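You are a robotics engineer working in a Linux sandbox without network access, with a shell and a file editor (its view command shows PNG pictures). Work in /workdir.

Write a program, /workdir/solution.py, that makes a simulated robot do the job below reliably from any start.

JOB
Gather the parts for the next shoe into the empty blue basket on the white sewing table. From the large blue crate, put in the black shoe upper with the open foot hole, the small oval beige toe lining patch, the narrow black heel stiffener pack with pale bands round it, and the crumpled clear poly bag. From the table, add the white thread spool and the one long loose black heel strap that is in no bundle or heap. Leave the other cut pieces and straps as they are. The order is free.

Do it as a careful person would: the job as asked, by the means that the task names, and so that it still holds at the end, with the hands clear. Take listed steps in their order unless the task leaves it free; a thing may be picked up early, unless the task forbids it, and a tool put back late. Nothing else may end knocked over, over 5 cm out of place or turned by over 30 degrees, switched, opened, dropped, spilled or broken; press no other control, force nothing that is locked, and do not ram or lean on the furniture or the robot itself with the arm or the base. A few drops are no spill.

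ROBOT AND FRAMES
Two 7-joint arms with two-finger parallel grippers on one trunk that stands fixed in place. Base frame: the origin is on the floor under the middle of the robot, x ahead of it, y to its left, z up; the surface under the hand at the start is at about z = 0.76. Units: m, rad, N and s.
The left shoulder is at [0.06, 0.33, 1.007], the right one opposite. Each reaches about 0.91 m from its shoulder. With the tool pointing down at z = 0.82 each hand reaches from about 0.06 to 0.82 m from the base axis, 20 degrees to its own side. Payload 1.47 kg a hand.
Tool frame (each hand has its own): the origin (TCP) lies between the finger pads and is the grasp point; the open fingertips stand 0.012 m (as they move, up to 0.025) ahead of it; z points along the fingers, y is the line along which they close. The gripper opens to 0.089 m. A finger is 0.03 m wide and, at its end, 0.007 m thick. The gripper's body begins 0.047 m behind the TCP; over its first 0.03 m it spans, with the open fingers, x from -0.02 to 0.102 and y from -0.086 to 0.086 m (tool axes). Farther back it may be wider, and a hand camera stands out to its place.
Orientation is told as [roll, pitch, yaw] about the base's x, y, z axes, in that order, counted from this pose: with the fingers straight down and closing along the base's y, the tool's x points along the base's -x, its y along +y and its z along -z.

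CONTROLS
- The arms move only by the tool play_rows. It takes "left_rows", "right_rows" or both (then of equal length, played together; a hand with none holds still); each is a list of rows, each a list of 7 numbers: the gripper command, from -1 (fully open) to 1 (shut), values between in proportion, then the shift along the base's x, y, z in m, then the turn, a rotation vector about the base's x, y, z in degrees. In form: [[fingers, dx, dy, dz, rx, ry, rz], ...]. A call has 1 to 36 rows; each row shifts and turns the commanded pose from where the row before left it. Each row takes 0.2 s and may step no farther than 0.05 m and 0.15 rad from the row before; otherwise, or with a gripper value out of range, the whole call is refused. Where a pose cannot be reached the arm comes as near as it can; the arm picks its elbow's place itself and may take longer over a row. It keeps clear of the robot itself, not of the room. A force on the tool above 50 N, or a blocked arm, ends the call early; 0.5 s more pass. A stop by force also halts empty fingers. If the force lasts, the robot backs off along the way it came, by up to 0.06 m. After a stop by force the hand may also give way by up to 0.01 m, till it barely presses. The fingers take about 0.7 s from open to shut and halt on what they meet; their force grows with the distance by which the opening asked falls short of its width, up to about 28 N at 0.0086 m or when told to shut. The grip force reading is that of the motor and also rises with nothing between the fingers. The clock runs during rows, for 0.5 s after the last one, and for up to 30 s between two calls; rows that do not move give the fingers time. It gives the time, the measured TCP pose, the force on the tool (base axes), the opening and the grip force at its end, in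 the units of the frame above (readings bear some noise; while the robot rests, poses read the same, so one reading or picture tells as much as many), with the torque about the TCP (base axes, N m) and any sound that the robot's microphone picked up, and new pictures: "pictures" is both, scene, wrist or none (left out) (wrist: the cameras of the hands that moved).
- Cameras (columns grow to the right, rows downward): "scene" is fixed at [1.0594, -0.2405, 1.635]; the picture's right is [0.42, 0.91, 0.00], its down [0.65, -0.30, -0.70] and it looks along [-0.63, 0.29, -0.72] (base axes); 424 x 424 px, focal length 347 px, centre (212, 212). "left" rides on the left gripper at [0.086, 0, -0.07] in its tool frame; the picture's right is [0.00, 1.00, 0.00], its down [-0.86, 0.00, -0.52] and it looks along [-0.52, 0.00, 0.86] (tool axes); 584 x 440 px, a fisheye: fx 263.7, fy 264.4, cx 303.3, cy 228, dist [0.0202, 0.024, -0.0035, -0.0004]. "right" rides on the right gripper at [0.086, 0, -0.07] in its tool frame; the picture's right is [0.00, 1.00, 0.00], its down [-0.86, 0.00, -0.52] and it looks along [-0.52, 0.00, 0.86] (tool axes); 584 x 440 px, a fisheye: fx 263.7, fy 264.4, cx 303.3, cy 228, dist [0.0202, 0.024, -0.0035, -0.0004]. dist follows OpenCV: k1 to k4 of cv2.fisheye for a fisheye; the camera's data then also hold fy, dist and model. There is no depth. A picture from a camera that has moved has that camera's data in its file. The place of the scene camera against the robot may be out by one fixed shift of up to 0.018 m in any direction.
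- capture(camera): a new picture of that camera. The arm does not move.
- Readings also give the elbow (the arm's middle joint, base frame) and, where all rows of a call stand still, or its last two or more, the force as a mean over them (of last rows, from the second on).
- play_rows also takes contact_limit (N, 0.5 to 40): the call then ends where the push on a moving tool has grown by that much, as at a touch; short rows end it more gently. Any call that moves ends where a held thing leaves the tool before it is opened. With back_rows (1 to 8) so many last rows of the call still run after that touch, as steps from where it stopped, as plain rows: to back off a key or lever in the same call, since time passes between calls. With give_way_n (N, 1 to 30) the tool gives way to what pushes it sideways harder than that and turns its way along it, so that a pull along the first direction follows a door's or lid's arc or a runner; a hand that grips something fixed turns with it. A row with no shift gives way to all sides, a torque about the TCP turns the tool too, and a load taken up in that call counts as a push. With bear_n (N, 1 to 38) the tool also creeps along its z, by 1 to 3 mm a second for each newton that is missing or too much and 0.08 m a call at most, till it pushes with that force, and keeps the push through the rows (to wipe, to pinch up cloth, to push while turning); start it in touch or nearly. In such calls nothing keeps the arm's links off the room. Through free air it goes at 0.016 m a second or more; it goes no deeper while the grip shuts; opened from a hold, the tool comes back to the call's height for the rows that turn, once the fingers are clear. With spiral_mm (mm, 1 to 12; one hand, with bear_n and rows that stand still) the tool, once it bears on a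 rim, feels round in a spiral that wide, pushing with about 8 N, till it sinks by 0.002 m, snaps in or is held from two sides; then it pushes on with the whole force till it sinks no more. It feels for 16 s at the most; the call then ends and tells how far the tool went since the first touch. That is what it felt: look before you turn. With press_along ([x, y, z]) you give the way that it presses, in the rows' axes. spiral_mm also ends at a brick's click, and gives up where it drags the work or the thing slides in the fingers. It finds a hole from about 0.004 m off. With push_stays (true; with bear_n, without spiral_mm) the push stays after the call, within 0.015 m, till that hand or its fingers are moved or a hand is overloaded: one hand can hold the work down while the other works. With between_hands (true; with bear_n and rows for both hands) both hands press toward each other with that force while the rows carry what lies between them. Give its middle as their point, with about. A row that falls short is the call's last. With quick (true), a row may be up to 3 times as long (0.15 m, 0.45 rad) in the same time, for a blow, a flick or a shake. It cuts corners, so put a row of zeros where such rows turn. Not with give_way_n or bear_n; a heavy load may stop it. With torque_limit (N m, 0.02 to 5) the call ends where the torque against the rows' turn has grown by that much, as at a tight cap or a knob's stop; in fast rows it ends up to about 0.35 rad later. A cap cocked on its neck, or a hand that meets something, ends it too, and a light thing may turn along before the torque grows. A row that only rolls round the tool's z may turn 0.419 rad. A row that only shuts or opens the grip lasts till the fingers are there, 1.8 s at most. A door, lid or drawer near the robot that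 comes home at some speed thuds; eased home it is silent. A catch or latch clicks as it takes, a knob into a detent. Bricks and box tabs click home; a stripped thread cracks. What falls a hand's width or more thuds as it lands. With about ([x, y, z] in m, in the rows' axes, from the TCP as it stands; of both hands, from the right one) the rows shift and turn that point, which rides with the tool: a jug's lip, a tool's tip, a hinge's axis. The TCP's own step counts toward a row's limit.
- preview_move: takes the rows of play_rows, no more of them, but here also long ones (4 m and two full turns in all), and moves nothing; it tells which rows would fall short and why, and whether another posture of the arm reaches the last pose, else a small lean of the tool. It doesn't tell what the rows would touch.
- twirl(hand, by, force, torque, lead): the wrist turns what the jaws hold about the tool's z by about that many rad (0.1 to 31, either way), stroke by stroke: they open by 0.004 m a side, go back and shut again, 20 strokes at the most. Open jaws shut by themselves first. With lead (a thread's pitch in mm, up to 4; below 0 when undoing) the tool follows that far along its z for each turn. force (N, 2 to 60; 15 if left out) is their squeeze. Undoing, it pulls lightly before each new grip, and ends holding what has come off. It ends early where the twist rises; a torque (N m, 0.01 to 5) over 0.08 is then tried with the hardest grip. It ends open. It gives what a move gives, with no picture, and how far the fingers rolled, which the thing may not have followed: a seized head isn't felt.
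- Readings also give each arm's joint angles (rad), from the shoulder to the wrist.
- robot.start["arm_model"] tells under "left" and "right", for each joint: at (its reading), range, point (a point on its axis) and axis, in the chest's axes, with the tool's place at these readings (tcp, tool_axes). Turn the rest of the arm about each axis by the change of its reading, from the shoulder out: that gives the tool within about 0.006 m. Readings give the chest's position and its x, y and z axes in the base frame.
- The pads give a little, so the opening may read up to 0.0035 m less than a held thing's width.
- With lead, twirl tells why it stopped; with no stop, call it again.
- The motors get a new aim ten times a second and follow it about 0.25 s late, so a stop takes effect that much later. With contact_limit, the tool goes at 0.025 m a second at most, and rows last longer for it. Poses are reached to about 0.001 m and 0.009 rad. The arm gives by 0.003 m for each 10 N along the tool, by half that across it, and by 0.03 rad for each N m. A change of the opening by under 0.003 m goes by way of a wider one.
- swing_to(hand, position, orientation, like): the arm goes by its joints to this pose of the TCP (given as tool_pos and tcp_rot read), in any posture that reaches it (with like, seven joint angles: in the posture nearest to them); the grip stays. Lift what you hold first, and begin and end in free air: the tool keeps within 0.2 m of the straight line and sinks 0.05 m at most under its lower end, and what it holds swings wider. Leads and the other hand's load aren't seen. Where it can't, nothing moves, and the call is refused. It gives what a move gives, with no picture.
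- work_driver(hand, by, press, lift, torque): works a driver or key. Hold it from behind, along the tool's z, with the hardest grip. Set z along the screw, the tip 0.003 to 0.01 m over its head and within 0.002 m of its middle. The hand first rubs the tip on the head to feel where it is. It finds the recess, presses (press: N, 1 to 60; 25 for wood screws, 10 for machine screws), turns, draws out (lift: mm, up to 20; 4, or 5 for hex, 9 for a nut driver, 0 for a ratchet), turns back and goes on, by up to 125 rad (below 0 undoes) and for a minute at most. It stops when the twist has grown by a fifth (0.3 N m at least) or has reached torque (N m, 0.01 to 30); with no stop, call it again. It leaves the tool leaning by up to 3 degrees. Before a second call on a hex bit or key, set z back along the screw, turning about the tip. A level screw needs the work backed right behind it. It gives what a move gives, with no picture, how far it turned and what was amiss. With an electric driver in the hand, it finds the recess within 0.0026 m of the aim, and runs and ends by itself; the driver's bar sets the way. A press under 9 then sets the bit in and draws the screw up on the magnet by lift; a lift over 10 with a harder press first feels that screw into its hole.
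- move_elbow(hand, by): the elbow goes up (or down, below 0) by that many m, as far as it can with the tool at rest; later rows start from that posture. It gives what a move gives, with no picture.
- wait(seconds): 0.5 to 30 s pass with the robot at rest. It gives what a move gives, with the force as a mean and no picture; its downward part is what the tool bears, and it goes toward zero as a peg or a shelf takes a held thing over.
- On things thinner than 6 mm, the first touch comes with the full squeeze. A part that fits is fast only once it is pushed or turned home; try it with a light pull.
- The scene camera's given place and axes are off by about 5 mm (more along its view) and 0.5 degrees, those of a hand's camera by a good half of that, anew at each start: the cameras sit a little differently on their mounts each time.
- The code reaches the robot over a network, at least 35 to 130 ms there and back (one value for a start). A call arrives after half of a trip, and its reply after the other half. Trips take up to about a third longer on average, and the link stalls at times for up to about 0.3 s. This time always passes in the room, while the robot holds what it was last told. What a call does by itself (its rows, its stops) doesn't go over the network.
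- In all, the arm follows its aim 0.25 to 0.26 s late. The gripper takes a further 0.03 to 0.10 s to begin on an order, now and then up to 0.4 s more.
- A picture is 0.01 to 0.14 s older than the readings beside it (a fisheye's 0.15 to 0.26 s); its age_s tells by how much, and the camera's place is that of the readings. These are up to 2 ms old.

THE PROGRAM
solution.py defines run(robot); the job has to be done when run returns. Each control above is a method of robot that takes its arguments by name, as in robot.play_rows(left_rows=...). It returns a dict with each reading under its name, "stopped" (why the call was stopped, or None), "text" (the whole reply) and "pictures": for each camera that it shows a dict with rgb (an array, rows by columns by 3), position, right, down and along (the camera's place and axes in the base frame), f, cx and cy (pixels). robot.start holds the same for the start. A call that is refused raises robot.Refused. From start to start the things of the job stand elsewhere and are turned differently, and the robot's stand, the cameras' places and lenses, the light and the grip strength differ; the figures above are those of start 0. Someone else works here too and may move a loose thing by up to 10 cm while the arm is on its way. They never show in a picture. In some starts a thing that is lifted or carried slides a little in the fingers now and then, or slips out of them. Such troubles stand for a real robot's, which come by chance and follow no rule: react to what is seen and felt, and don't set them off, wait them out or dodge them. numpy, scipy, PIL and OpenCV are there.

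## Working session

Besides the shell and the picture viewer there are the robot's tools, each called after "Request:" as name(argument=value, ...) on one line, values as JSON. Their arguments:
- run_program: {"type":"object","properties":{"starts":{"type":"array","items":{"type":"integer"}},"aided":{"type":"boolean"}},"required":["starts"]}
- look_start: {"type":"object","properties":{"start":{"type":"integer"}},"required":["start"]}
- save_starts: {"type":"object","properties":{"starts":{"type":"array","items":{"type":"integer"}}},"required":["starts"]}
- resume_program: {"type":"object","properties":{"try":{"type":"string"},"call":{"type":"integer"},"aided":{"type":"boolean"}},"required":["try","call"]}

Start 0 reads:
time: 0.0
left_tool_pos: [0.3063, 0.2442, 1.1691]
left_tcp_rot: [0.0, 0.0, 0.0]
left_force: [-0.4, 0.0, 0.2]
left_torque: [-0.01, 0.01, 0.02]
left_finger_gap: 0.0887
left_grip_force: 0.0
left_joint angles: [1.161, -0.77, -0.422, 2.004, -0.3, 1.848, -2.377]
left_elbow: [0.0106, 0.4941, 1.2517]
right_tool_pos: [0.3879, -0.0536, 1.0882]
right_tcp_rot: [0.0, 0.0, 0.0]
right_force: [0.2, -0.4, -0.3]
right_torque: [-0.02, 0.04, 0.02]
right_finger_gap: 0.0889
right_grip_force: 0.1
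right_joint angles: [0.63, -0.168, 0.065, 1.873, 0.01, 1.435, -2.449]
right_elbow: [0.0601, -0.327, 1.3019]
chest position: [0.0, 0.0001, 1.007]
chest axes: [[1.0, -0.0002, 0.0], [0.0002, 1.0, 0.0], [0.0, 0.0, 1.0]]
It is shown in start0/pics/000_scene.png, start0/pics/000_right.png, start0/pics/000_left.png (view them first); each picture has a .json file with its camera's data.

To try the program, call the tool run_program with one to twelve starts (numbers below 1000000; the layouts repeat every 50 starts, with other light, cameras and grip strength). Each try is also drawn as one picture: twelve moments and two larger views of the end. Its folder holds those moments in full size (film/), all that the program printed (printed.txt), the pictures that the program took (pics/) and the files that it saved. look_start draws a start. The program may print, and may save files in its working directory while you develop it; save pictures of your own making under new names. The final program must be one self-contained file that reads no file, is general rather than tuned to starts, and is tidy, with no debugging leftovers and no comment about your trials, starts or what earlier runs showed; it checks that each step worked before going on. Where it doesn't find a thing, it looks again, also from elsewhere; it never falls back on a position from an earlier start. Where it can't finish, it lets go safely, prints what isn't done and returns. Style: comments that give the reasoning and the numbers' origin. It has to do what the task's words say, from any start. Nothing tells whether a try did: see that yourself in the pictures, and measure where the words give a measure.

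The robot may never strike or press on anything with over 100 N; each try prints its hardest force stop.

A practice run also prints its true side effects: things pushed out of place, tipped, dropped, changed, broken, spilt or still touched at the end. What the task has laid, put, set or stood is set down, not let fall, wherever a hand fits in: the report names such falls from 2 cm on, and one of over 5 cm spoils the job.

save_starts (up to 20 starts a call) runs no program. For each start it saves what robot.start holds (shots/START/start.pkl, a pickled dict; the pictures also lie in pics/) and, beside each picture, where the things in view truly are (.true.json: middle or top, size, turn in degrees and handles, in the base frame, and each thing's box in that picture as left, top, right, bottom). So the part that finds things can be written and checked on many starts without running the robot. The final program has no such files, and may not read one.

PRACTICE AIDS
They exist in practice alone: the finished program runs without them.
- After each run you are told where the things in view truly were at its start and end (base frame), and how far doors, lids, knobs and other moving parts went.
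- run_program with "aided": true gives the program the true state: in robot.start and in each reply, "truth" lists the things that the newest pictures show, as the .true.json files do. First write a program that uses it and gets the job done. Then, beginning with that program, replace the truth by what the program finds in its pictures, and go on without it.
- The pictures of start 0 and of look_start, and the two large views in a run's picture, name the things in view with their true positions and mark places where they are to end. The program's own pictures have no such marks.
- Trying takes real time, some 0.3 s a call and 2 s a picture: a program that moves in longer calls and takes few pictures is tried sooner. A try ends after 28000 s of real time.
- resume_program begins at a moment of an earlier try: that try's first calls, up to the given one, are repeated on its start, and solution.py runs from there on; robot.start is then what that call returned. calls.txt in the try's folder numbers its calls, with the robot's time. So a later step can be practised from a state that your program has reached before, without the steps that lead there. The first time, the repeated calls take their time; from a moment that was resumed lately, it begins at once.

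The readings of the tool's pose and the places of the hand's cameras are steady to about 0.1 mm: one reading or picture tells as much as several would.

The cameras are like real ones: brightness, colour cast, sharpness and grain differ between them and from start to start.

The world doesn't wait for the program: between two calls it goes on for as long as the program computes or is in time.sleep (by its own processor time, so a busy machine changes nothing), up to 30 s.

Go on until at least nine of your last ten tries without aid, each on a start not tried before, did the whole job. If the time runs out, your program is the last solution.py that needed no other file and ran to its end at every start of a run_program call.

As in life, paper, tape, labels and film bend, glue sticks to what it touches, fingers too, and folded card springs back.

```bash
cd /workdir; ls -laR . | head -50; cat start0/pics/*.json; nproc; free -g; python3 -c "import cv2, scipy, numpy; print(cv2.__version__, scipy.__version__, numpy.__version__)"; pip list 2>/dev/null
```

```text
.:
total 16
drwxr-xr-x  4 agent agent 4096 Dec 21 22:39 .
drwxr-xr-x 22 root  root  4096 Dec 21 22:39 ..
drwxr-xr-x  2 agent agent 4096 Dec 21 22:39 pics
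drwxr-xr-x  3 agent agent 4096 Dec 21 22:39 start0

./pics:
total 8
drwxr-xr-x 2 agent agent 4096 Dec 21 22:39 .
drwxr-xr-x 4 agent agent 4096 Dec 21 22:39 ..

./start0:
total 12
drwxr-xr-x 3 agent agent 4096 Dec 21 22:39 .
drwxr-xr-x 4 agent agent 4096 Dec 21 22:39 ..
drwxr-xr-x 2 agent agent 4096 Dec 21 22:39 pics

./start0/pics:
total 988
drwxr-xr-x 2 agent agent   4096 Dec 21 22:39 .
drwxr-xr-x 3 agent agent   4096 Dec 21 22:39 ..
-rw-r--r-- 1 agent agent    271 Jan  1  1970 000_left.json
-rw-r--r-- 1 agent agent 349756 Jan  1  1970 000_left.png
-rw-r--r-- 1 agent agent    272 Jan  1  1970 000_right.json
-rw-r--r-- 1 agent agent 354871 Jan  1  1970 000_right.png
-rw-r--r-- 1 agent agent    197 Jan  1  1970 000_scene.json
-rw-r--r-- 1 agent agent 282085 Jan  1  1970 000_scene.png
{"position": [0.2201, 0.2443, 1.2396], "right": [0.0005, 1.0, 0.0015], "down": [0.8555, -0.0012, 0.5179], "along": [0.5179, 0.0011, -0.8555], "f": 263.7, "cx": 303.3, "cy": 228.0, "fy": 264.4, "dist": [0.0202, 0.024, -0.0035, -0.0004], "model": "fisheye", "age_s": 0.243}{"position": [0.3021, -0.0534, 1.1573], "right": [0.0006, 1.0, 0.0014], "down": [0.8555, -0.0012, 0.5177], "along": [0.5177, 0.0008, -0.8555], "f": 263.7, "cx": 303.3, "cy": 228.0, "fy": 264.4, "dist": [0.0202, 0.024, -0.0035, -0.0004], "model": "fisheye", "age_s": 0.209}{"position": [1.0594, -0.2405, 1.635], "right": [0.4219, 0.9067, 0.0], "down": [0.6495, -0.3022, -0.6978], "along": [-0.6326, 0.2944, -0.7163], "f": 346.7, "cx": 212.0, "cy": 212.0, "age_s": 0.096}2
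               total        used        free      shared  buff/cache   available
Mem:               3           0           3           0           0           3
Swap:              0           0           0
4.12.0 1.16.1 2.3.5
```

View /workdir/start0/pics/000_scene.png

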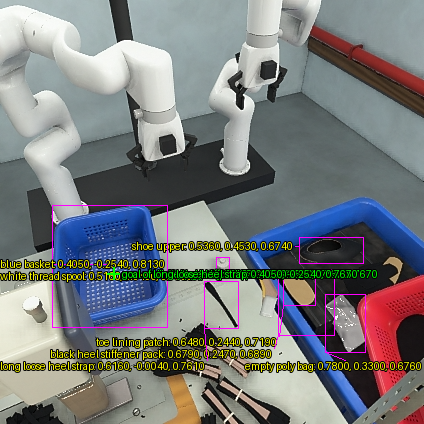

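View /workdir/start0/pics/000_right.png

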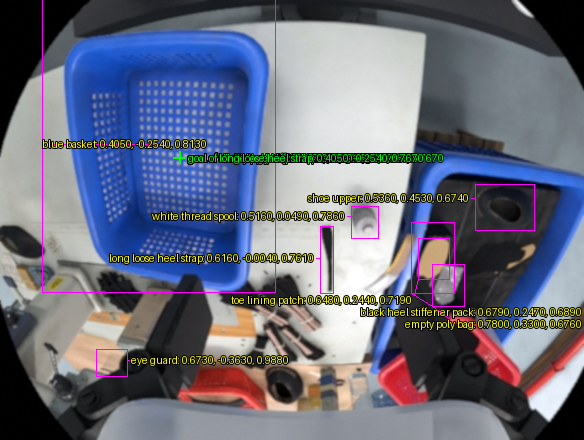

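View /workdir/start0/pics/000_left.png

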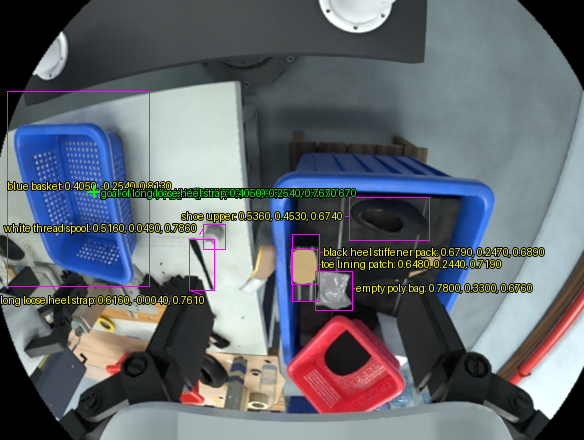

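Request:
save_starts(starts=[0,1,2,3,4,5,6,7,8,9,10,11,12,13,14,15,16,17,18,19])

```text
shots/0: start.pkl, pics/000_scene.true.json, pics/000_right.true.json, pics/000_left.true.json
shots/1: start.pkl, pics/000_scene.true.json, pics/000_right.true.json, pics/000_left.true.json
shots/2: start.pkl, pics/000_scene.true.json, pics/000_right.true.json, pics/000_left.true.json
shots/3: start.pkl, pics/000_scene.true.json, pics/000_right.true.json, pics/000_left.true.json
shots/4: start.pkl, pics/000_scene.true.json, pics/000_right.true.json, pics/000_left.true.json
shots/5: start.pkl, pics/000_scene.true.json, pics/000_right.true.json, pics/000_left.true.json
shots/6: start.pkl, pics/000_scene.true.json, pics/000_right.true.json, pics/000_left.true.json
shots/7: start.pkl, pics/000_scene.true.json, pics/000_right.true.json, pics/000_left.true.json
shots/8: start.pkl, pics/000_scene.true.json, pics/000_right.true.json, pics/000_left.true.json
shots/9: start.pkl, pics/000_scene.true.json, pics/000_right.true.json, pics/000_left.true.json
shots/10: start.pkl, pics/000_scene.true.json, pics/000_right.true.json, pics/000_left.true.json
shots/11: start.pkl, pics/000_scene.true.json, pics/000_right.true.json, pics/000_left.true.json
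shots/12: start.pkl, pics/000_scene.true.json, pics/000_right.true.json, pics/000_left.true.json
shots/13: start.pkl, pics/000_scene.true.json, pics/000_right.true.json, pics/000_left.true.json
shots/14: start.pkl, pics/000_scene.true.json, pics/000_right.true.json, pics/000_left.true.json
shots/15: start.pkl, pics/000_scene.true.json, pics/000_right.true.json, pics/000_left.true.json
shots/16: start.pkl, pics/000_scene.true.json, pics/000_right.true.json, pics/000_left.true.json
shots/17: start.pkl, pics/000_scene.true.json, pics/000_right.true.json, pics/000_left.true.json
shots/18: start.pkl, pics/000_scene.true.json, pics/000_right.true.json, pics/000_left.true.json
shots/19: start.pkl, pics/000_scene.true.json, pics/000_right.true.json, pics/000_left.true.json
```

Request:
save_starts(starts=[20,21,22,23,24,25,26,27,28,29,30,31,32,33,34])

```text
shots/20: start.pkl, pics/000_scene.true.json, pics/000_right.true.json, pics/000_left.true.json
shots/21: start.pkl, pics/000_scene.true.json, pics/000_right.true.json, pics/000_left.true.json
shots/22: start.pkl, pics/000_scene.true.json, pics/000_right.true.json, pics/000_left.true.json
shots/23: start.pkl, pics/000_scene.true.json, pics/000_right.true.json, pics/000_left.true.json
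shots/24: start.pkl, pics/000_scene.true.json, pics/000_right.true.json, pics/000_left.true.json
shots/25: start.pkl, pics/000_scene.true.json, pics/000_right.true.json, pics/000_left.true.json
shots/26: start.pkl, pics/000_scene.true.json, pics/000_right.true.json, pics/000_left.true.json
shots/27: start.pkl, pics/000_scene.true.json, pics/000_right.true.json, pics/000_left.true.json
shots/28: start.pkl, pics/000_scene.true.json, pics/000_right.true.json, pics/000_left.true.json
shots/29: start.pkl, pics/000_scene.true.json, pics/000_right.true.json, pics/000_left.true.json
shots/30: start.pkl, pics/000_scene.true.json, pics/000_right.true.json, pics/000_left.true.json
shots/31: start.pkl, pics/000_scene.true.json, pics/000_right.true.json, pics/000_left.true.json
shots/32: start.pkl, pics/000_scene.true.json, pics/000_right.true.json, pics/000_left.true.json
shots/33: start.pkl, pics/000_scene.true.json, pics/000_right.true.json, pics/000_left.true.json
shots/34: start.pkl, pics/000_scene.true.json, pics/000_right.true.json, pics/000_left.true.json
```

```bash
cd /workdir; mkdir -p dev viz; cat > dev/t1.py <<'E'
import pickle,json,glob,numpy as np,cv2
for i in range(20):
    s=pickle.load(open(f'shots/{i}/start.pkl','rb'))
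    T={}
    for c in ['scene','left','right']:
        for t in json.load(open(f'shots/{i}/pics/000_{c}.true.json'))['things']: T[t['name']]=t
    print(i,s['left_tool_pos'],s['right_tool_pos'],s['chest position'],s['pictures']['scene']['position'] if 'pictures' in s else s['scene']['position'])
    for n,t in sorted(T.items()):
        if 'corners' in t:
            c=np.array(t['corners']); a=c[1]-c[0]; b=c[2]-c[1]
            if np.linalg.norm(a)<np.linalg.norm(b): a,b=b,a
            print('   ',n,t['centre'],'L %.3f W %.3f ang %.0f'%(np.linalg.norm(a),np.linalg.norm(b),np.degrees(np.arctan2(a[1],a[0]))%180),t['top_z'])
        elif 'size' in t: print('   ',n,t['centre'],t['size'],t['yaw'],t['tilt'],t['foot_top_z'])
        else: print('   ',n,t['centre'])
E
python3 dev/t1.py
```

```text
0 [0.3063, 0.2442, 1.1691] [0.3879, -0.0536, 1.0882] [0.0, 0.0001, 1.007] [ 1.0594 -0.2405  1.635 ]
    black heel stiffener pack [0.679, 0.247, 0.689] [0.066, 0.19, 0.06] -90.0 0 [0.659, 0.719]
    blue basket [0.405, -0.254, 0.813] [0.36, 0.28, 0.107] -9.0 0 [0.76, 0.867]
    empty poly bag [0.78, 0.33, 0.676] L 0.133 W 0.115 ang 10 0.712
    eye guard [0.673, -0.363, 0.988]
    long loose heel strap [0.616, -0.004, 0.761] L 0.161 W 0.010 ang 5 0.761
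    shoe upper [0.536, 0.453, 0.674] L 0.213 W 0.036 ang 74 0.691
    toe lining patch [0.648, 0.244, 0.719] L 0.089 W 0.057 ang 3 0.719
    white thread spool [0.516, 0.049, 0.786] [0.041, 0.041, 0.052] -105.0 0 [0.76, 0.812]
1 [0.3263, 0.2167, 1.1377] [0.3707, -0.1263, 1.1854] [-0.0, 0.0001, 1.007] [0.7846 0.437  1.7254]
    black heel stiffener pack [0.729, 0.197, 0.689] [0.066, 0.19, 0.06] -90.0 0 [0.659, 0.719]
    blue basket [0.382, -0.308, 0.813] [0.36, 0.28, 0.107] 88.0 0 [0.76, 0.867]
    empty poly bag [0.83, 0.28, 0.676] L 0.133 W 0.115 ang 10 0.712
    long loose heel strap [0.666, -0.054, 0.761] L 0.161 W 0.009 ang 5 0.761
    shoe upper [0.586, 0.404, 0.674] L 0.213 W 0.036 ang 74 0.691
    toe lining patch [0.698, 0.194, 0.719] L 0.089 W 0.057 ang 3 0.719
    white thread spool [0.643, 0.0, 0.786] [0.041, 0.041, 0.052] -160.0 0 [0.76, 0.812]
2 [0.3887, 0.2515, 1.0854] [0.3773, -0.1048, 1.1219] [0.0001, -0.0001, 1.007] [0.6611 0.8155 1.4074]
    black heel stiffener pack [0.679, 0.197, 0.689] [0.066, 0.19, 0.06] -90.0 0 [0.659, 0.719]
    blue basket [0.359, -0.079, 0.813] [0.36, 0.28, 0.107] 7.0 0 [0.76, 0.867]
    empty poly bag [0.78, 0.28, 0.676] L 0.133 W 0.115 ang 10 0.712
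    eye guard [0.673, -0.413, 0.988]
    long loose heel strap [0.616, -0.054, 0.761] L 0.161 W 0.010 ang 5 0.761
    shoe upper [0.536, 0.403, 0.674] L 0.213 W 0.036 ang 74 0.691
    toe lining patch [0.648, 0.194, 0.719] L 0.089 W 0.057 ang 3 0.719
    white thread spool [0.698, -0.021, 0.786] [0.041, 0.041, 0.052] -148.0 0 [0.76, 0.812]
3 [0.3885, 0.2518, 1.1107] [0.3776, -0.1028, 1.1167] [0.0001, -0.0001, 1.0071] [0.7613 0.806  1.386 ]
    black heel stiffener pack [0.729, 0.197, 0.689] [0.066, 0.19, 0.06] -90.0 0 [0.659, 0.719]
    blue basket [0.464, -0.059, 0.813] [0.36, 0.28, 0.107] -3.0 0 [0.76, 0.867]
    empty poly bag [0.83, 0.28, 0.676] L 0.133 W 0.115 ang 10 0.712
    long loose heel strap [0.666, -0.054, 0.762] L 0.160 W 0.009 ang 5 0.767
    shoe upper [0.586, 0.404, 0.674] L 0.213 W 0.036 ang 74 0.691
    toe lining patch [0.698, 0.194, 0.719] L 0.089 W 0.057 ang 3 0.719
    white thread spool [0.766, -0.023, 0.786] [0.041, 0.041, 0.052] -13.0 0 [0.76, 0.812]
4 [0.3139, 0.2339, 1.1699] [0.4907, -0.0593, 1.1316] [-0.0001, -0.0, 1.0069] [0.6696 0.8671 1.457 ]
    banded heel strap [0.77, -0.093, 0.773] L 0.157 W 0.009 ang 41 0.773
    black heel stiffener pack [0.729, 0.297, 0.689] [0.066, 0.19, 0.06] -90.0 0 [0.659, 0.719]
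    blue basket [0.43, -0.05, 0.813] [0.36, 0.28, 0.107] -90.0 0 [0.76, 0.867]
    empty poly bag [0.83, 0.38, 0.676] L 0.133 W 0.115 ang 10 0.712
    eye guard [0.723, -0.313, 0.988]
    long loose heel strap [0.666, 0.046, 0.761] L 0.161 W 0.010 ang 5 0.761
    pre-tension knob [0.704, -0.377, 1.115]
    presser bar [0.788, -0.304, 0.994]
    presser lifter [0.683, -0.408, 1.034]
    presser roller [0.772, -0.306, 0.944]
    shoe upper [0.586, 0.503, 0.674] L 0.213 W 0.036 ang 74 0.691
    thread tension knob [0.701, -0.378, 1.062]
    toe lining patch [0.698, 0.294, 0.719] L 0.089 W 0.057 ang 3 0.719
    white thread spool [0.627, 0.116, 0.786] [0.041, 0.041, 0.052] 22.0 0 [0.76, 0.812]
5 [0.3301, 0.2111, 1.1759] [0.3767, -0.107, 1.0808] [0.0001, -0.0001, 1.0071] [ 0.9451 -0.5096  1.515 ]
    black heel stiffener pack [0.729, 0.197, 0.689] [0.066, 0.19, 0.06] -90.0 0 [0.659, 0.719]
    blue basket [0.431, -0.204, 0.813] [0.36, 0.28, 0.107] 2.0 0 [0.76, 0.867]
    empty poly bag [0.83, 0.28, 0.676] L 0.133 W 0.115 ang 10 0.712
    long loose heel strap [0.666, -0.054, 0.761] L 0.161 W 0.010 ang 5 0.761
    shoe upper [0.586, 0.403, 0.674] L 0.213 W 0.036 ang 74 0.691
    toe lining patch [0.698, 0.194, 0.719] L 0.089 W 0.057 ang 3 0.719
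    white thread spool [0.635, -0.019, 0.786] [0.041, 0.041, 0.052] -156.0 0 [0.76, 0.812]
6 [0.2941, 0.2586, 1.185] [0.3834, -0.0797, 1.1291] [0.0001, 0.0001, 1.0071] [0.2724 0.8888 1.3611]
    black heel stiffener pack [0.679, 0.247, 0.689] [0.066, 0.19, 0.06] -90.0 0 [0.659, 0.719]
    blue basket [0.363, -0.028, 0.813] [0.36, 0.28, 0.107] 80.0 0 [0.76, 0.867]
    empty poly bag [0.78, 0.33, 0.676] L 0.133 W 0.115 ang 10 0.712
    eye guard [0.674, -0.362, 0.988]
    long loose heel strap [0.616, -0.004, 0.761] L 0.161 W 0.009 ang 5 0.761
    pre-tension knob [0.654, -0.427, 1.115]
    shoe upper [0.536, 0.454, 0.674] L 0.213 W 0.036 ang 74 0.691
    thread tension knob [0.651, -0.428, 1.062]
    toe lining patch [0.648, 0.244, 0.719] L 0.089 W 0.057 ang 3 0.719
    white thread spool [0.588, -0.035, 0.786] [0.041, 0.041, 0.052] 12.0 0 [0.76, 0.812]
7 [0.3187, 0.2274, 1.1396] [0.4578, -0.0693, 1.1256] [0.0001, 0.0, 1.007] [ 0.2583 -0.6804  1.5846]
    banded heel strap [0.72, -0.093, 0.773] L 0.157 W 0.009 ang 41 0.773
    black heel stiffener pack [0.679, 0.297, 0.689] [0.066, 0.19, 0.06] -90.0 0 [0.659, 0.719]
    blue basket [0.41, -0.238, 0.813] [0.36, 0.28, 0.107] -111.0 0 [0.76, 0.867]
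    bobbin slide plate [0.722, -0.35, 0.928]
    empty poly bag [0.78, 0.38, 0.676] L 0.133 W 0.115 ang 10 0.712
    eye guard [0.674, -0.312, 0.988]
    long loose heel strap [0.616, 0.046, 0.761] L 0.161 W 0.009 ang 5 0.761
    needle bar [0.722, -0.312, 1.016]
    pre-tension knob [0.654, -0.377, 1.115]
    presser bar [0.738, -0.304, 0.994]
    presser lifter [0.633, -0.408, 1.034]
    presser roller [0.722, -0.306, 0.944]
    shoe upper [0.536, 0.504, 0.674] L 0.213 W 0.036 ang 74 0.691
    thread tension knob [0.651, -0.378, 1.062]
    toe lining patch [0.648, 0.294, 0.719] L 0.089 W 0.057 ang 3 0.719
    white thread spool [0.548, 0.078, 0.786] [0.041, 0.041, 0.052] -113.0 0 [0.76, 0.812]
8 [0.464, 0.4601, 1.0843] [0.3914, 0.0158, 1.111] [0.0001, 0.0001, 1.0072] [0.7145 0.7791 1.5978]
    black heel stiffener pack [0.679, 0.347, 0.689] [0.066, 0.19, 0.06] -90.0 0 [0.659, 0.719]
    blue basket [0.363, 0.086, 0.813] [0.36, 0.28, 0.107] -12.0 0 [0.76, 0.867]
    empty poly bag [0.78, 0.43, 0.676] L 0.133 W 0.115 ang 10 0.712
    long loose heel strap [0.616, 0.096, 0.761] L 0.160 W 0.009 ang 4 0.761
    pre-tension knob [0.654, -0.327, 1.115]
    shoe upper [0.536, 0.554, 0.674] L 0.213 W 0.036 ang 74 0.691
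    thread tension knob [0.651, -0.328, 1.062]
    toe lining patch [0.648, 0.344, 0.719] L 0.089 W 0.057 ang 3 0.719
    white thread spool [0.693, 0.126, 0.786] [0.041, 0.041, 0.052] -2.0 0 [0.76, 0.812]
9 [0.3315, 0.2085, 1.1702] [0.382, -0.0866, 1.118] [0.0001, 0.0001, 1.007] [0.663  0.7615 1.9565]
    black heel stiffener pack [0.679, 0.197, 0.689] [0.066, 0.19, 0.06] -90.0 0 [0.659, 0.719]
    blue basket [0.404, -0.321, 0.813] [0.36, 0.28, 0.107] 177.0 0 [0.76, 0.867]
    empty poly bag [0.78, 0.28, 0.676] L 0.133 W 0.115 ang 10 0.712
    long loose heel strap [0.616, -0.054, 0.761] L 0.161 W 0.010 ang 5 0.761
    shoe upper [0.536, 0.403, 0.674] L 0.213 W 0.036 ang 74 0.691
    toe lining patch [0.648, 0.194, 0.719] L 0.089 W 0.057 ang 3 0.719
    white thread spool [0.576, -0.098, 0.786] [0.041, 0.041, 0.052] 176.0 0 [0.76, 0.812]
10 [0.3255, 0.3289, 1.1722] [0.3916, 0.0033, 1.1244] [-0.0001, -0.0, 1.0069] [ 0.9718 -0.3606  1.5813]
    black heel stiffener pack [0.679, 0.297, 0.689] [0.066, 0.19, 0.06] -90.0 0 [0.659, 0.719]
    blue basket [0.457, -0.132, 0.813] [0.36, 0.28, 0.107] 91.0 0 [0.76, 0.867]
    empty poly bag [0.78, 0.38, 0.676] L 0.133 W 0.115 ang 10 0.712
    eye guard [0.674, -0.312, 0.988]
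    long loose heel strap [0.616, 0.046, 0.761] L 0.161 W 0.009 ang 5 0.761
    shoe upper [0.536, 0.504, 0.674] L 0.213 W 0.036 ang 74 0.691
    toe lining patch [0.648, 0.294, 0.719] L 0.089 W 0.057 ang 3 0.719
    white thread spool [0.702, 0.1, 0.786] [0.041, 0.041, 0.052] -138.0 0 [0.76, 0.812]
11 [0.3332, 0.2058, 1.1298] [0.3838, -0.0787, 1.161] [-0.0, -0.0001, 1.0069] [0.4404 0.8037 1.4131]
    black heel stiffener pack [0.679, 0.197, 0.689] [0.066, 0.19, 0.06] -90.0 0 [0.659, 0.719]
    blue basket [0.375, -0.235, 0.813] [0.36, 0.28, 0.107] -87.0 0 [0.76, 0.867]
    empty poly bag [0.78, 0.28, 0.676] L 0.133 W 0.115 ang 10 0.712
    long loose heel strap [0.616, -0.054, 0.761] L 0.161 W 0.010 ang 5 0.761
    shoe upper [0.536, 0.403, 0.674] L 0.213 W 0.036 ang 74 0.691
    toe lining patch [0.648, 0.194, 0.719] L 0.089 W 0.057 ang 3 0.719
    white thread spool [0.581, -0.111, 0.786] [0.041, 0.041, 0.052] 59.0 0 [0.76, 0.812]
12 [0.359, 0.292, 1.1106] [0.3918, 0.0, 1.1198] [0.0, -0.0, 1.0069] [ 1.016  -0.3036  1.5188]
    black heel stiffener pack [0.679, 0.297, 0.689] [0.066, 0.19, 0.06] -90.0 0 [0.659, 0.719]
    blue basket [0.359, -0.067, 0.813] [0.36, 0.28, 0.107] -103.0 0 [0.76, 0.867]
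    empty poly bag [0.78, 0.38, 0.676] L 0.133 W 0.115 ang 10 0.712
    eye guard [0.673, -0.313, 0.988]
    long loose heel strap [0.616, 0.046, 0.761] L 0.161 W 0.010 ang 5 0.761
    shoe upper [0.536, 0.503, 0.674] L 0.213 W 0.036 ang 74 0.691
    toe lining patch [0.648, 0.294, 0.719] L 0.089 W 0.057 ang 3 0.719
    white thread spool [0.724, 0.093, 0.786] [0.041, 0.041, 0.052] 176.0 0 [0.76, 0.812]
13 [0.3591, 0.2917, 1.1251] [0.3875, -0.057, 1.0859] [-0.0, -0.0001, 1.007] [0.8794 0.7527 1.4826]
    black heel stiffener pack [0.679, 0.297, 0.689] [0.066, 0.19, 0.06] -90.0 0 [0.659, 0.719]
    blue basket [0.374, -0.238, 0.813] [0.36, 0.28, 0.107] 177.0 0 [0.76, 0.867]
    empty poly bag [0.78, 0.38, 0.676] L 0.133 W 0.115 ang 10 0.712
    eye guard [0.674, -0.312, 0.988]
    long loose heel strap [0.616, 0.046, 0.761] L 0.161 W 0.009 ang 5 0.761
    needle bar [0.722, -0.312, 1.016]
    presser bar [0.738, -0.304, 0.994]
    presser lifter [0.633, -0.408, 1.034]
    presser roller [0.722, -0.306, 0.944]
    shoe upper [0.536, 0.504, 0.674] L 0.213 W 0.036 ang 74 0.691
    thread tension knob [0.651, -0.378, 1.062]
    toe lining patch [0.648, 0.294, 0.719] L 0.089 W 0.057 ang 3 0.719
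    white thread spool [0.572, 0.043, 0.789] [0.041, 0.041, 0.052] 138.0 0 [0.763, 0.815]
14 [0.4598, 0.4483, 1.1188] [0.3193, 0.0272, 1.1544] [0.0, 0.0, 1.0068] [0.3756 0.934  1.4261]
    black heel stiffener pack [0.679, 0.347, 0.689] [0.066, 0.19, 0.06] -90.0 0 [0.659, 0.719]
    blue basket [0.416, -0.1, 0.813] [0.36, 0.28, 0.107] -104.0 0 [0.76, 0.867]
    empty poly bag [0.78, 0.43, 0.676] L 0.133 W 0.115 ang 10 0.712
    long loose heel strap [0.616, 0.096, 0.761] L 0.161 W 0.009 ang 5 0.761
    shoe upper [0.536, 0.554, 0.674] L 0.213 W 0.036 ang 74 0.691
    toe lining patch [0.648, 0.344, 0.719] L 0.089 W 0.057 ang 3 0.719
    white thread spool [0.708, 0.14, 0.786] [0.041, 0.041, 0.052] -10.0 0 [0.76, 0.812]
15 [0.3752, 0.271, 1.0842] [0.3767, -0.1079, 1.17] [0.0001, -0.0001, 1.007] [0.655  0.5665 1.6775]
    black heel stiffener pack [0.679, 0.197, 0.689] [0.066, 0.19, 0.06] -90.0 0 [0.659, 0.719]
    blue basket [0.382, -0.377, 0.813] [0.36, 0.28, 0.107] 74.0 0 [0.76, 0.867]
    empty poly bag [0.78, 0.28, 0.676] L 0.133 W 0.115 ang 10 0.712
    long loose heel strap [0.616, -0.054, 0.761] L 0.160 W 0.009 ang 5 0.761
    shoe upper [0.536, 0.403, 0.674] L 0.213 W 0.036 ang 74 0.691
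    toe lining patch [0.648, 0.194, 0.719] L 0.089 W 0.057 ang 3 0.719
    white thread spool [0.579, -0.052, 0.789] [0.041, 0.041, 0.052] 23.0 0 [0.762, 0.815]
16 [0.3775, 0.2678, 1.1304] [0.3837, -0.0781, 1.0858] [-0.0, 0.0002, 1.0072] [ 1.0499 -0.0874  1.6083]
    black heel stiffener pack [0.679, 0.247, 0.689] [0.066, 0.19, 0.06] -90.0 0 [0.659, 0.719]
    blue basket [0.331, -0.112, 0.813] [0.36, 0.28, 0.107] 80.0 0 [0.76, 0.867]
    empty poly bag [0.78, 0.33, 0.676] L 0.133 W 0.115 ang 10 0.712
    eye guard [0.673, -0.363, 0.988]
    long loose heel strap [0.615, -0.003, 0.761] L 0.160 W 0.010 ang 3 0.761
    needle bar [0.722, -0.362, 1.016]
    shoe upper [0.536, 0.453, 0.674] L 0.213 W 0.036 ang 74 0.691
    thread tension knob [0.651, -0.428, 1.062]
    toe lining patch [0.648, 0.244, 0.719] L 0.089 W 0.057 ang 3 0.719
    white thread spool [0.571, -0.013, 0.789] [0.041, 0.041, 0.052] 157.0 0 [0.762, 0.815]
17 [0.3869, 0.254, 1.1044] [0.3862, -0.0646, 1.1799] [-0.0001, 0.0, 1.0071] [ 0.7229 -0.4951  1.695 ]
    black heel stiffener pack [0.679, 0.247, 0.689] [0.066, 0.19, 0.06] -90.0 0 [0.659, 0.719]
    blue basket [0.363, -0.247, 0.813] [0.36, 0.28, 0.107] -15.0 0 [0.76, 0.867]
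    empty poly bag [0.78, 0.33, 0.676] L 0.133 W 0.115 ang 10 0.712
    long loose heel strap [0.616, -0.004, 0.761] L 0.161 W 0.010 ang 5 0.761
    shoe upper [0.536, 0.453, 0.674] L 0.213 W 0.036 ang 74 0.691
    toe lining patch [0.648, 0.244, 0.719] L 0.089 W 0.057 ang 3 0.719
    white thread spool [0.581, 0.034, 0.786] [0.041, 0.041, 0.052] -102.0 0 [0.76, 0.812]
18 [0.3468, 0.1817, 1.1818] [0.3787, -0.0993, 1.15] [0.0, 0.0001, 1.0071] [ 0.8863 -0.5056  1.7212]
    black heel stiffener pack [0.679, 0.197, 0.689] [0.066, 0.19, 0.06] -90.0 0 [0.659, 0.719]
    blue basket [0.363, -0.358, 0.813] [0.36, 0.28, 0.107] 74.0 0 [0.76, 0.867]
    empty poly bag [0.78, 0.28, 0.676] L 0.133 W 0.115 ang 10 0.712
    long loose heel strap [0.616, -0.054, 0.761] L 0.161 W 0.010 ang 5 0.761
    shoe upper [0.536, 0.403, 0.674] L 0.213 W 0.036 ang 74 0.691
    toe lining patch [0.648, 0.194, 0.719] L 0.089 W 0.057 ang 3 0.719
    white thread spool [0.58, 0.032, 0.786] [0.041, 0.041, 0.052] -57.0 0 [0.76, 0.812]
19 [0.3358, 0.2016, 1.1234] [0.3808, -0.0922, 1.0829] [-0.0001, 0.0001, 1.0072] [ 0.9936 -0.3849  1.4669]
    black heel stiffener pack [0.679, 0.197, 0.689] [0.066, 0.19, 0.06] -90.0 0 [0.659, 0.719]
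    blue basket [0.338, -0.067, 0.813] [0.36, 0.28, 0.107] -86.0 0 [0.76, 0.867]
    empty poly bag [0.78, 0.28, 0.676] L 0.133 W 0.115 ang 10 0.712
    eye guard [0.673, -0.413, 0.988]
    long loose heel strap [0.616, -0.054, 0.761] L 0.161 W 0.010 ang 5 0.761
    shoe upper [0.536, 0.403, 0.674] L 0.213 W 0.036 ang 74 0.691
    toe lining patch [0.648, 0.194, 0.719] L 0.089 W 0.057 ang 3 0.719
    white thread spool [0.592, -0.015, 0.786] [0.041, 0.041, 0.052] 161.0 0 [0.76, 0.812]
```

```bash
cd /workdir; cat > dev/t2.py <<'E'
import pickle,json,glob,numpy as np,cv2,sys
def L(i,c):
    s=pickle.load(open(f'shots/{i}/start.pkl','rb')); return s['pictures'][c]['rgb'][:,:,::-1]
for c in ['scene']:
    ims=[L(i,c) for i in range(12)]
    cv2.imwrite(f'viz/m_{c}.png',np.vstack([np.hstack(ims[r*4:r*4+4]) for r in range(3)]))
ims=[L(i,'left') for i in [2,3,4,8,14,16]]
cv2.imwrite(f'viz/m_left.png',np.vstack([np.hstack(ims[r*3:r*3+3]) for r in range(2)]))
cv2.imwrite('viz/s0.png',cv2.resize(L(0,'scene'),None,fx=3,fy=3,interpolation=cv2.INTER_CUBIC))
E
python3 dev/t2.py
```

```text
(no output)
```

View /workdir/viz/m_scene.png

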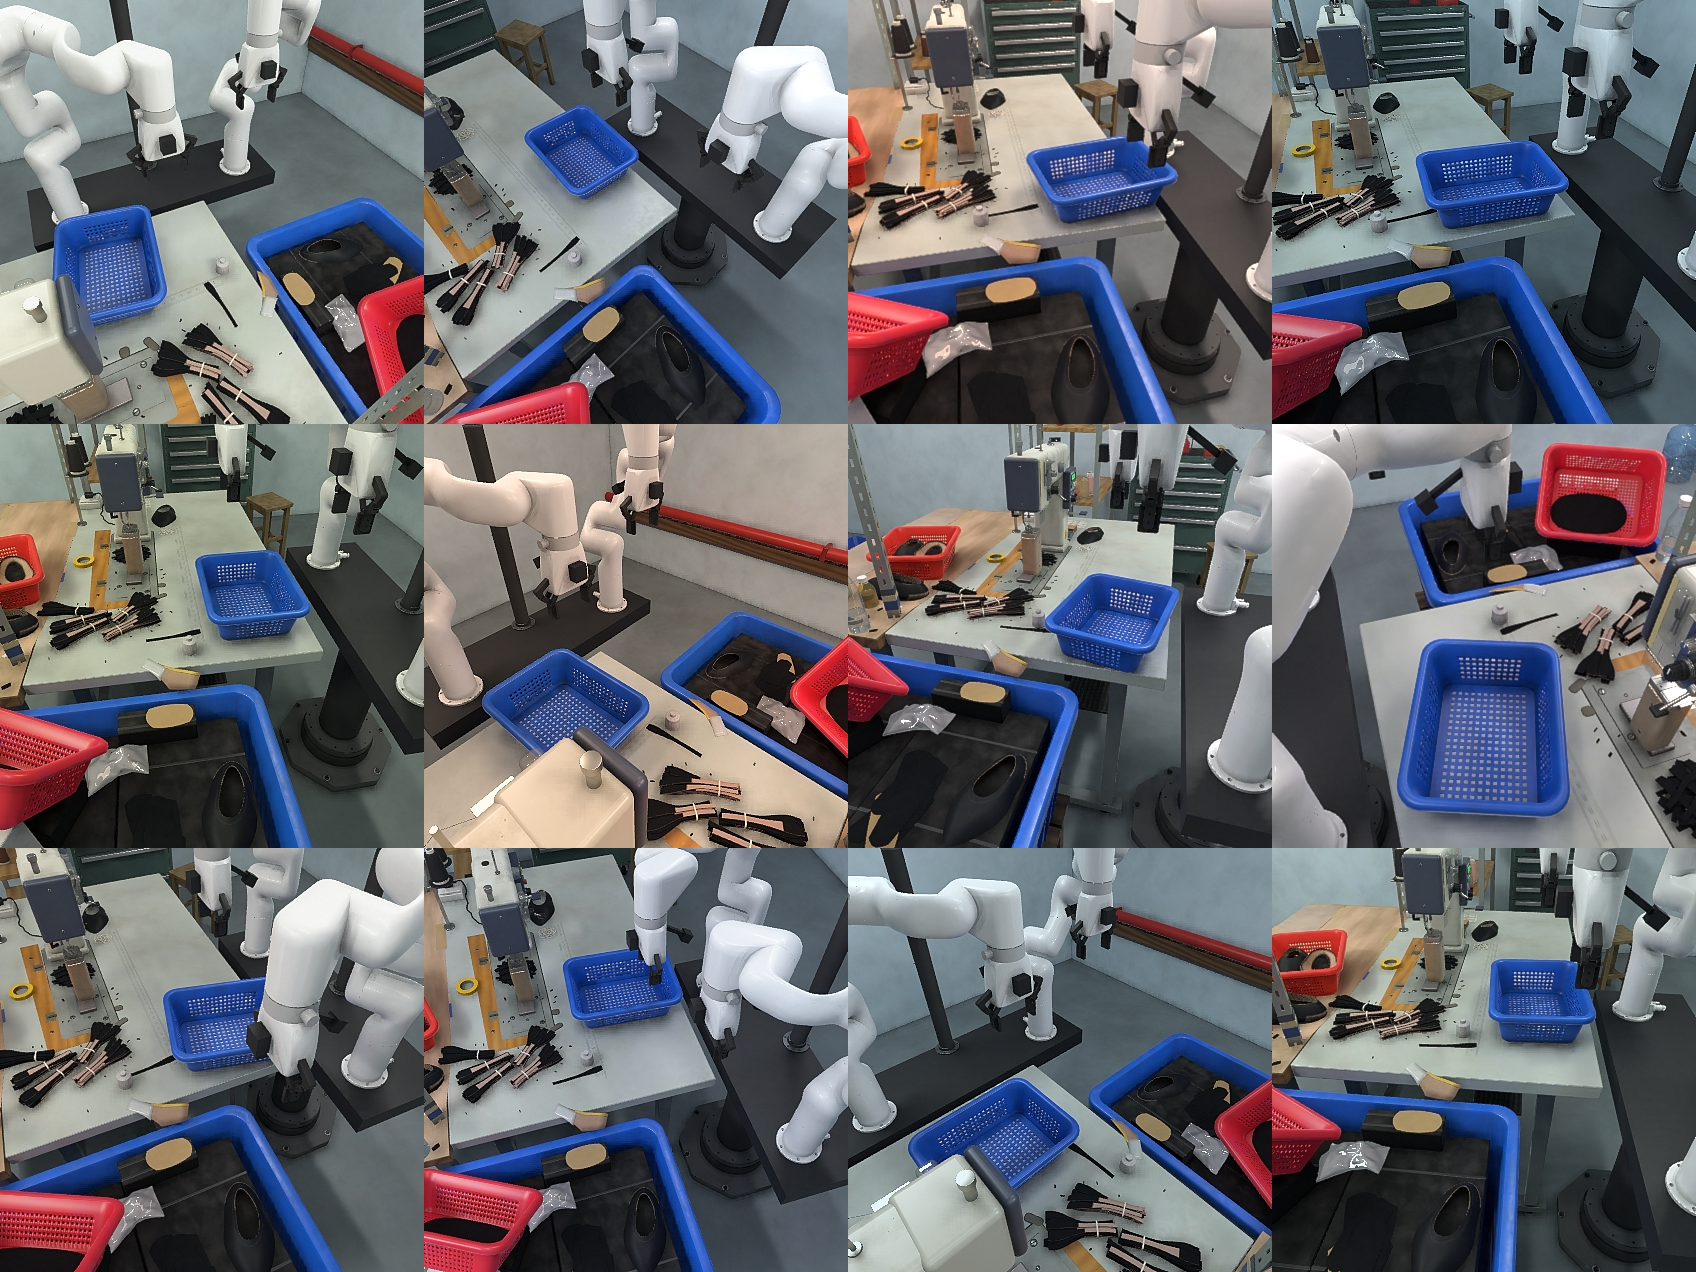

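View /workdir/viz/m_left.png

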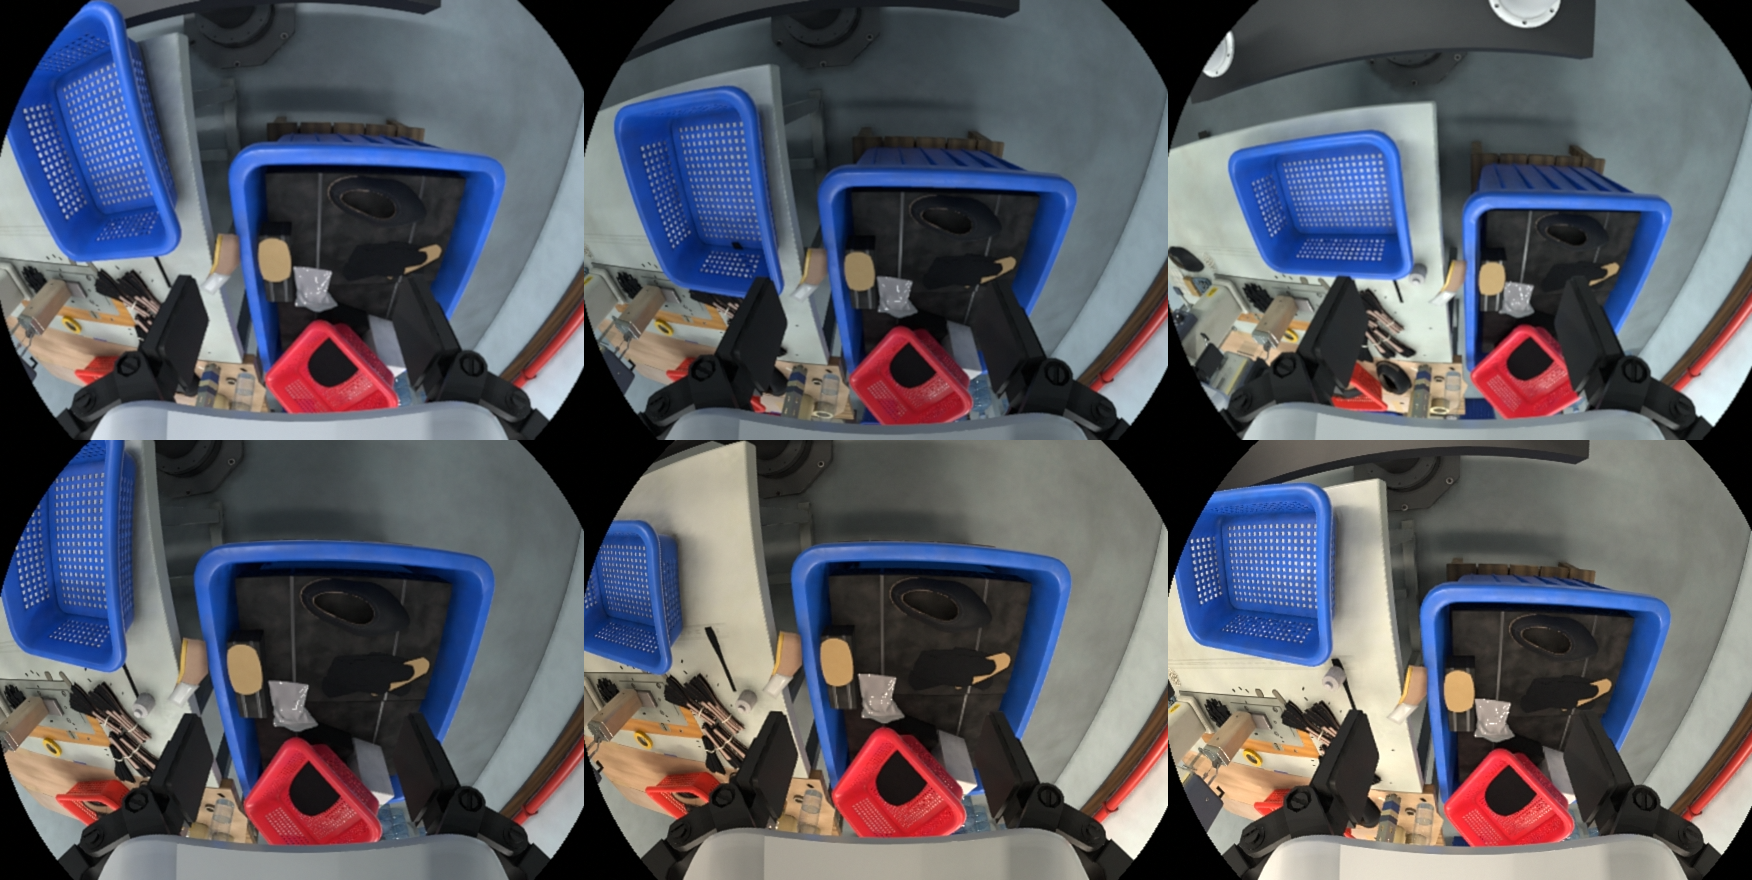

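```bash
cd /workdir; cat > dev/t3.py <<'E'
import pickle,json,glob,numpy as np,cv2
img=np.full((5*300,7*300,3),255,np.uint8)
for i in range(35):
    T={}
    for c in ['scene','left','right']:
        for t in json.load(open(f'shots/{i}/pics/000_{c}.true.json'))['things']: T[t['name']]=t
    off=np.array(T['black heel stiffener pack']['centre'][:2])-[0.679,0.247]
    b=T['blue basket'];sp=T.get('white thread spool');st=T.get('long loose heel strap')
    print(i,off.round(3),'basket',b['centre'][:2],b['yaw'],b['tilt'],'spool',sp and sp['centre'],sp and sp['tilt'],'strap',st and st['centre'],st and st['top_z'], [ (np.array(T[k]['centre'][:2])-off).round(3).tolist() for k in ['shoe upper','empty poly bag','toe lining patch']])
    ox,oy=(i%7)*300,(i//7)*300
    P=lambda p:(int(ox+200+(p[1]-off[1])*330),int(oy+(p[0]-off[0])*330))
    a=np.radians(b['yaw']);R=np.array([[np.cos(a),-np.sin(a)],[np.sin(a),np.cos(a)]])
    cs=[np.array(b['centre'][:2])+R@[sx*.18,sy*.14] for sx,sy in[(1,1),(1,-1),(-1,-1),(-1,1)]]
    cv2.polylines(img,[np.array([P(c) for c in cs])],True,(255,0,0),1)
    if sp: cv2.circle(img,P(sp['centre']),7,(0,150,0),1)
    if st: cv2.polylines(img,[np.array([P(c) for c in st['corners']])],True,(0,0,0),1)
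    cv2.circle(img,P([.06,.33]),3,(0,0,255),-1);cv2.circle(img,P([.06,-.33]),3,(0,0,255),-1)
    cv2.rectangle(img,(ox,oy),(ox+299,oy+299),(200,200,200))
    cv2.putText(img,str(i),(ox+5,oy+290),0,0.6,(0,0,0))
cv2.imwrite('viz/lay.png',img)
E
python3 dev/t3.py
```

```text
0 [0. 0.] basket [0.405, -0.254] -9.0 0 spool [0.516, 0.049, 0.786] 0 strap [0.616, -0.004, 0.761] 0.761 [[0.536, 0.453], [0.78, 0.33], [0.648, 0.244]]
1 [ 0.05 -0.05] basket [0.382, -0.308] 88.0 0 spool [0.643, 0.0, 0.786] 0 strap [0.666, -0.054, 0.761] 0.761 [[0.536, 0.454], [0.78, 0.33], [0.648, 0.244]]
2 [ 0.   -0.05] basket [0.359, -0.079] 7.0 0 spool [0.698, -0.021, 0.786] 0 strap [0.616, -0.054, 0.761] 0.761 [[0.536, 0.453], [0.78, 0.33], [0.648, 0.244]]
3 [ 0.05 -0.05] basket [0.464, -0.059] -3.0 0 spool [0.766, -0.023, 0.786] 0 strap [0.666, -0.054, 0.762] 0.767 [[0.536, 0.454], [0.78, 0.33], [0.648, 0.244]]
4 [0.05 0.05] basket [0.43, -0.05] -90.0 0 spool [0.627, 0.116, 0.786] 0 strap [0.666, 0.046, 0.761] 0.761 [[0.536, 0.453], [0.78, 0.33], [0.648, 0.244]]
5 [ 0.05 -0.05] basket [0.431, -0.204] 2.0 0 spool [0.635, -0.019, 0.786] 0 strap [0.666, -0.054, 0.761] 0.761 [[0.536, 0.453], [0.78, 0.33], [0.648, 0.244]]
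6 [0. 0.] basket [0.363, -0.028] 80.0 0 spool [0.588, -0.035, 0.786] 0 strap [0.616, -0.004, 0.761] 0.761 [[0.536, 0.454], [0.78, 0.33], [0.648, 0.244]]
7 [0.   0.05] basket [0.41, -0.238] -111.0 0 spool [0.548, 0.078, 0.786] 0 strap [0.616, 0.046, 0.761] 0.761 [[0.536, 0.454], [0.78, 0.33], [0.648, 0.244]]
8 [0.  0.1] basket [0.363, 0.086] -12.0 0 spool [0.693, 0.126, 0.786] 0 strap [0.616, 0.096, 0.761] 0.761 [[0.536, 0.454], [0.78, 0.33], [0.648, 0.244]]
9 [ 0.   -0.05] basket [0.404, -0.321] 177.0 0 spool [0.576, -0.098, 0.786] 0 strap [0.616, -0.054, 0.761] 0.761 [[0.536, 0.453], [0.78, 0.33], [0.648, 0.244]]
10 [0.   0.05] basket [0.457, -0.132] 91.0 0 spool [0.702, 0.1, 0.786] 0 strap [0.616, 0.046, 0.761] 0.761 [[0.536, 0.454], [0.78, 0.33], [0.648, 0.244]]
11 [ 0.   -0.05] basket [0.375, -0.235] -87.0 0 spool [0.581, -0.111, 0.786] 0 strap [0.616, -0.054, 0.761] 0.761 [[0.536, 0.453], [0.78, 0.33], [0.648, 0.244]]
12 [0.   0.05] basket [0.359, -0.067] -103.0 0 spool [0.724, 0.093, 0.786] 0 strap [0.616, 0.046, 0.761] 0.761 [[0.536, 0.453], [0.78, 0.33], [0.648, 0.244]]
13 [0.   0.05] basket [0.374, -0.238] 177.0 0 spool [0.572, 0.043, 0.789] 0 strap [0.616, 0.046, 0.761] 0.761 [[0.536, 0.454], [0.78, 0.33], [0.648, 0.244]]
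14 [0.  0.1] basket [0.416, -0.1] -104.0 0 spool [0.708, 0.14, 0.786] 0 strap [0.616, 0.096, 0.761] 0.761 [[0.536, 0.454], [0.78, 0.33], [0.648, 0.244]]
15 [ 0.   -0.05] basket [0.382, -0.377] 74.0 0 spool [0.579, -0.052, 0.789] 0 strap [0.616, -0.054, 0.761] 0.761 [[0.536, 0.453], [0.78, 0.33], [0.648, 0.244]]
16 [0. 0.] basket [0.331, -0.112] 80.0 0 spool [0.571, -0.013, 0.789] 0 strap [0.615, -0.003, 0.761] 0.761 [[0.536, 0.453], [0.78, 0.33], [0.648, 0.244]]
17 [0. 0.] basket [0.363, -0.247] -15.0 0 spool [0.581, 0.034, 0.786] 0 strap [0.616, -0.004, 0.761] 0.761 [[0.536, 0.453], [0.78, 0.33], [0.648, 0.244]]
18 [ 0.   -0.05] basket [0.363, -0.358] 74.0 0 spool [0.58, 0.032, 0.786] 0 strap [0.616, -0.054, 0.761] 0.761 [[0.536, 0.453], [0.78, 0.33], [0.648, 0.244]]
19 [ 0.   -0.05] basket [0.338, -0.067] -86.0 0 spool [0.592, -0.015, 0.786] 0 strap [0.616, -0.054, 0.761] 0.761 [[0.536, 0.453], [0.78, 0.33], [0.648, 0.244]]
20 [0.   0.05] basket [0.347, -0.023] 92.0 0 spool [0.563, 0.039, 0.789] 0 strap [0.616, 0.046, 0.761] 0.761 [[0.536, 0.453], [0.78, 0.33], [0.648, 0.244]]
21 [0.05 0.05] basket [0.436, -0.234] -73.0 0 spool [0.776, 0.139, 0.786] 0 strap [0.666, 0.046, 0.761] 0.761 [[0.536, 0.453], [0.78, 0.33], [0.648, 0.244]]
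22 [0.05 0.05] basket [0.401, 0.002] -2.0 0 spool [0.628, 0.03, 0.788] 8 strap [0.666, 0.049, 0.761] 0.761 [[0.536, 0.453], [0.78, 0.33], [0.648, 0.244]]
23 [0. 0.] basket [0.328, -0.139] -97.0 0 spool [0.576, 0.007, 0.788] 7 strap [0.615, -0.005, 0.761] 0.761 [[0.536, 0.454], [0.78, 0.33], [0.648, 0.244]]
24 [0.   0.05] basket [0.39, -0.155] -168.0 0 spool [0.536, 0.129, 0.786] 0 strap [0.616, 0.046, 0.761] 0.761 [[0.536, 0.453], [0.78, 0.33], [0.648, 0.244]]
25 [0. 0.] basket [0.37, -0.32] 151.0 0 spool [0.575, 0.065, 0.786] 0 strap [0.616, -0.004, 0.761] 0.761 [[0.536, 0.453], [0.78, 0.33], [0.648, 0.244]]
26 [0. 0.] basket [0.353, -0.16] 177.0 0 spool [0.594, 0.039, 0.786] 0 strap [0.616, -0.004, 0.761] 0.761 [[0.536, 0.453], [0.78, 0.33], [0.648, 0.244]]
27 [ 0.   -0.05] basket [0.349, -0.159] -92.0 0 spool [0.705, -0.006, 0.786] 0 strap [0.616, -0.054, 0.761] 0.761 [[0.536, 0.453], [0.78, 0.33], [0.648, 0.244]]
28 [0. 0.] basket [0.359, -0.213] -176.0 0 spool [0.588, -0.038, 0.786] 0 strap [0.616, -0.004, 0.761] 0.761 [[0.536, 0.454], [0.78, 0.33], [0.648, 0.244]]
29 [0.  0.1] basket [0.421, -0.175] 180.0 0 spool [0.576, 0.107, 0.788] 8 strap [0.616, 0.096, 0.761] 0.761 [[0.536, 0.453], [0.78, 0.33], [0.648, 0.244]]
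30 [0. 0.] basket [0.335, -0.115] -76.0 0 spool [0.592, 0.063, 0.786] 0 strap [0.616, -0.004, 0.761] 0.761 [[0.536, 0.453], [0.78, 0.33], [0.648, 0.244]]
31 [ 0.   -0.05] basket [0.37, -0.276] -6.0 0 spool [0.713, 0.02, 0.786] 0 strap [0.616, -0.054, 0.761] 0.761 [[0.536, 0.453], [0.78, 0.33], [0.648, 0.244]]
32 [0.   0.05] basket [0.369, -0.148] 53.0 0 spool [0.711, 0.111, 0.786] 0 strap [0.616, 0.046, 0.761] 0.761 [[0.536, 0.453], [0.78, 0.33], [0.648, 0.244]]
33 [0. 0.] basket [0.367, -0.269] 123.0 0 spool [0.563, 0.044, 0.786] 0 strap [0.616, -0.004, 0.761] 0.761 [[0.536, 0.454], [0.78, 0.33], [0.648, 0.244]]
34 [0. 0.] basket [0.333, -0.232] -97.0 0 spool [0.586, -0.057, 0.786] 0 strap [0.616, -0.004, 0.761] 0.761 [[0.536, 0.453], [0.78, 0.33], [0.648, 0.244]]
```

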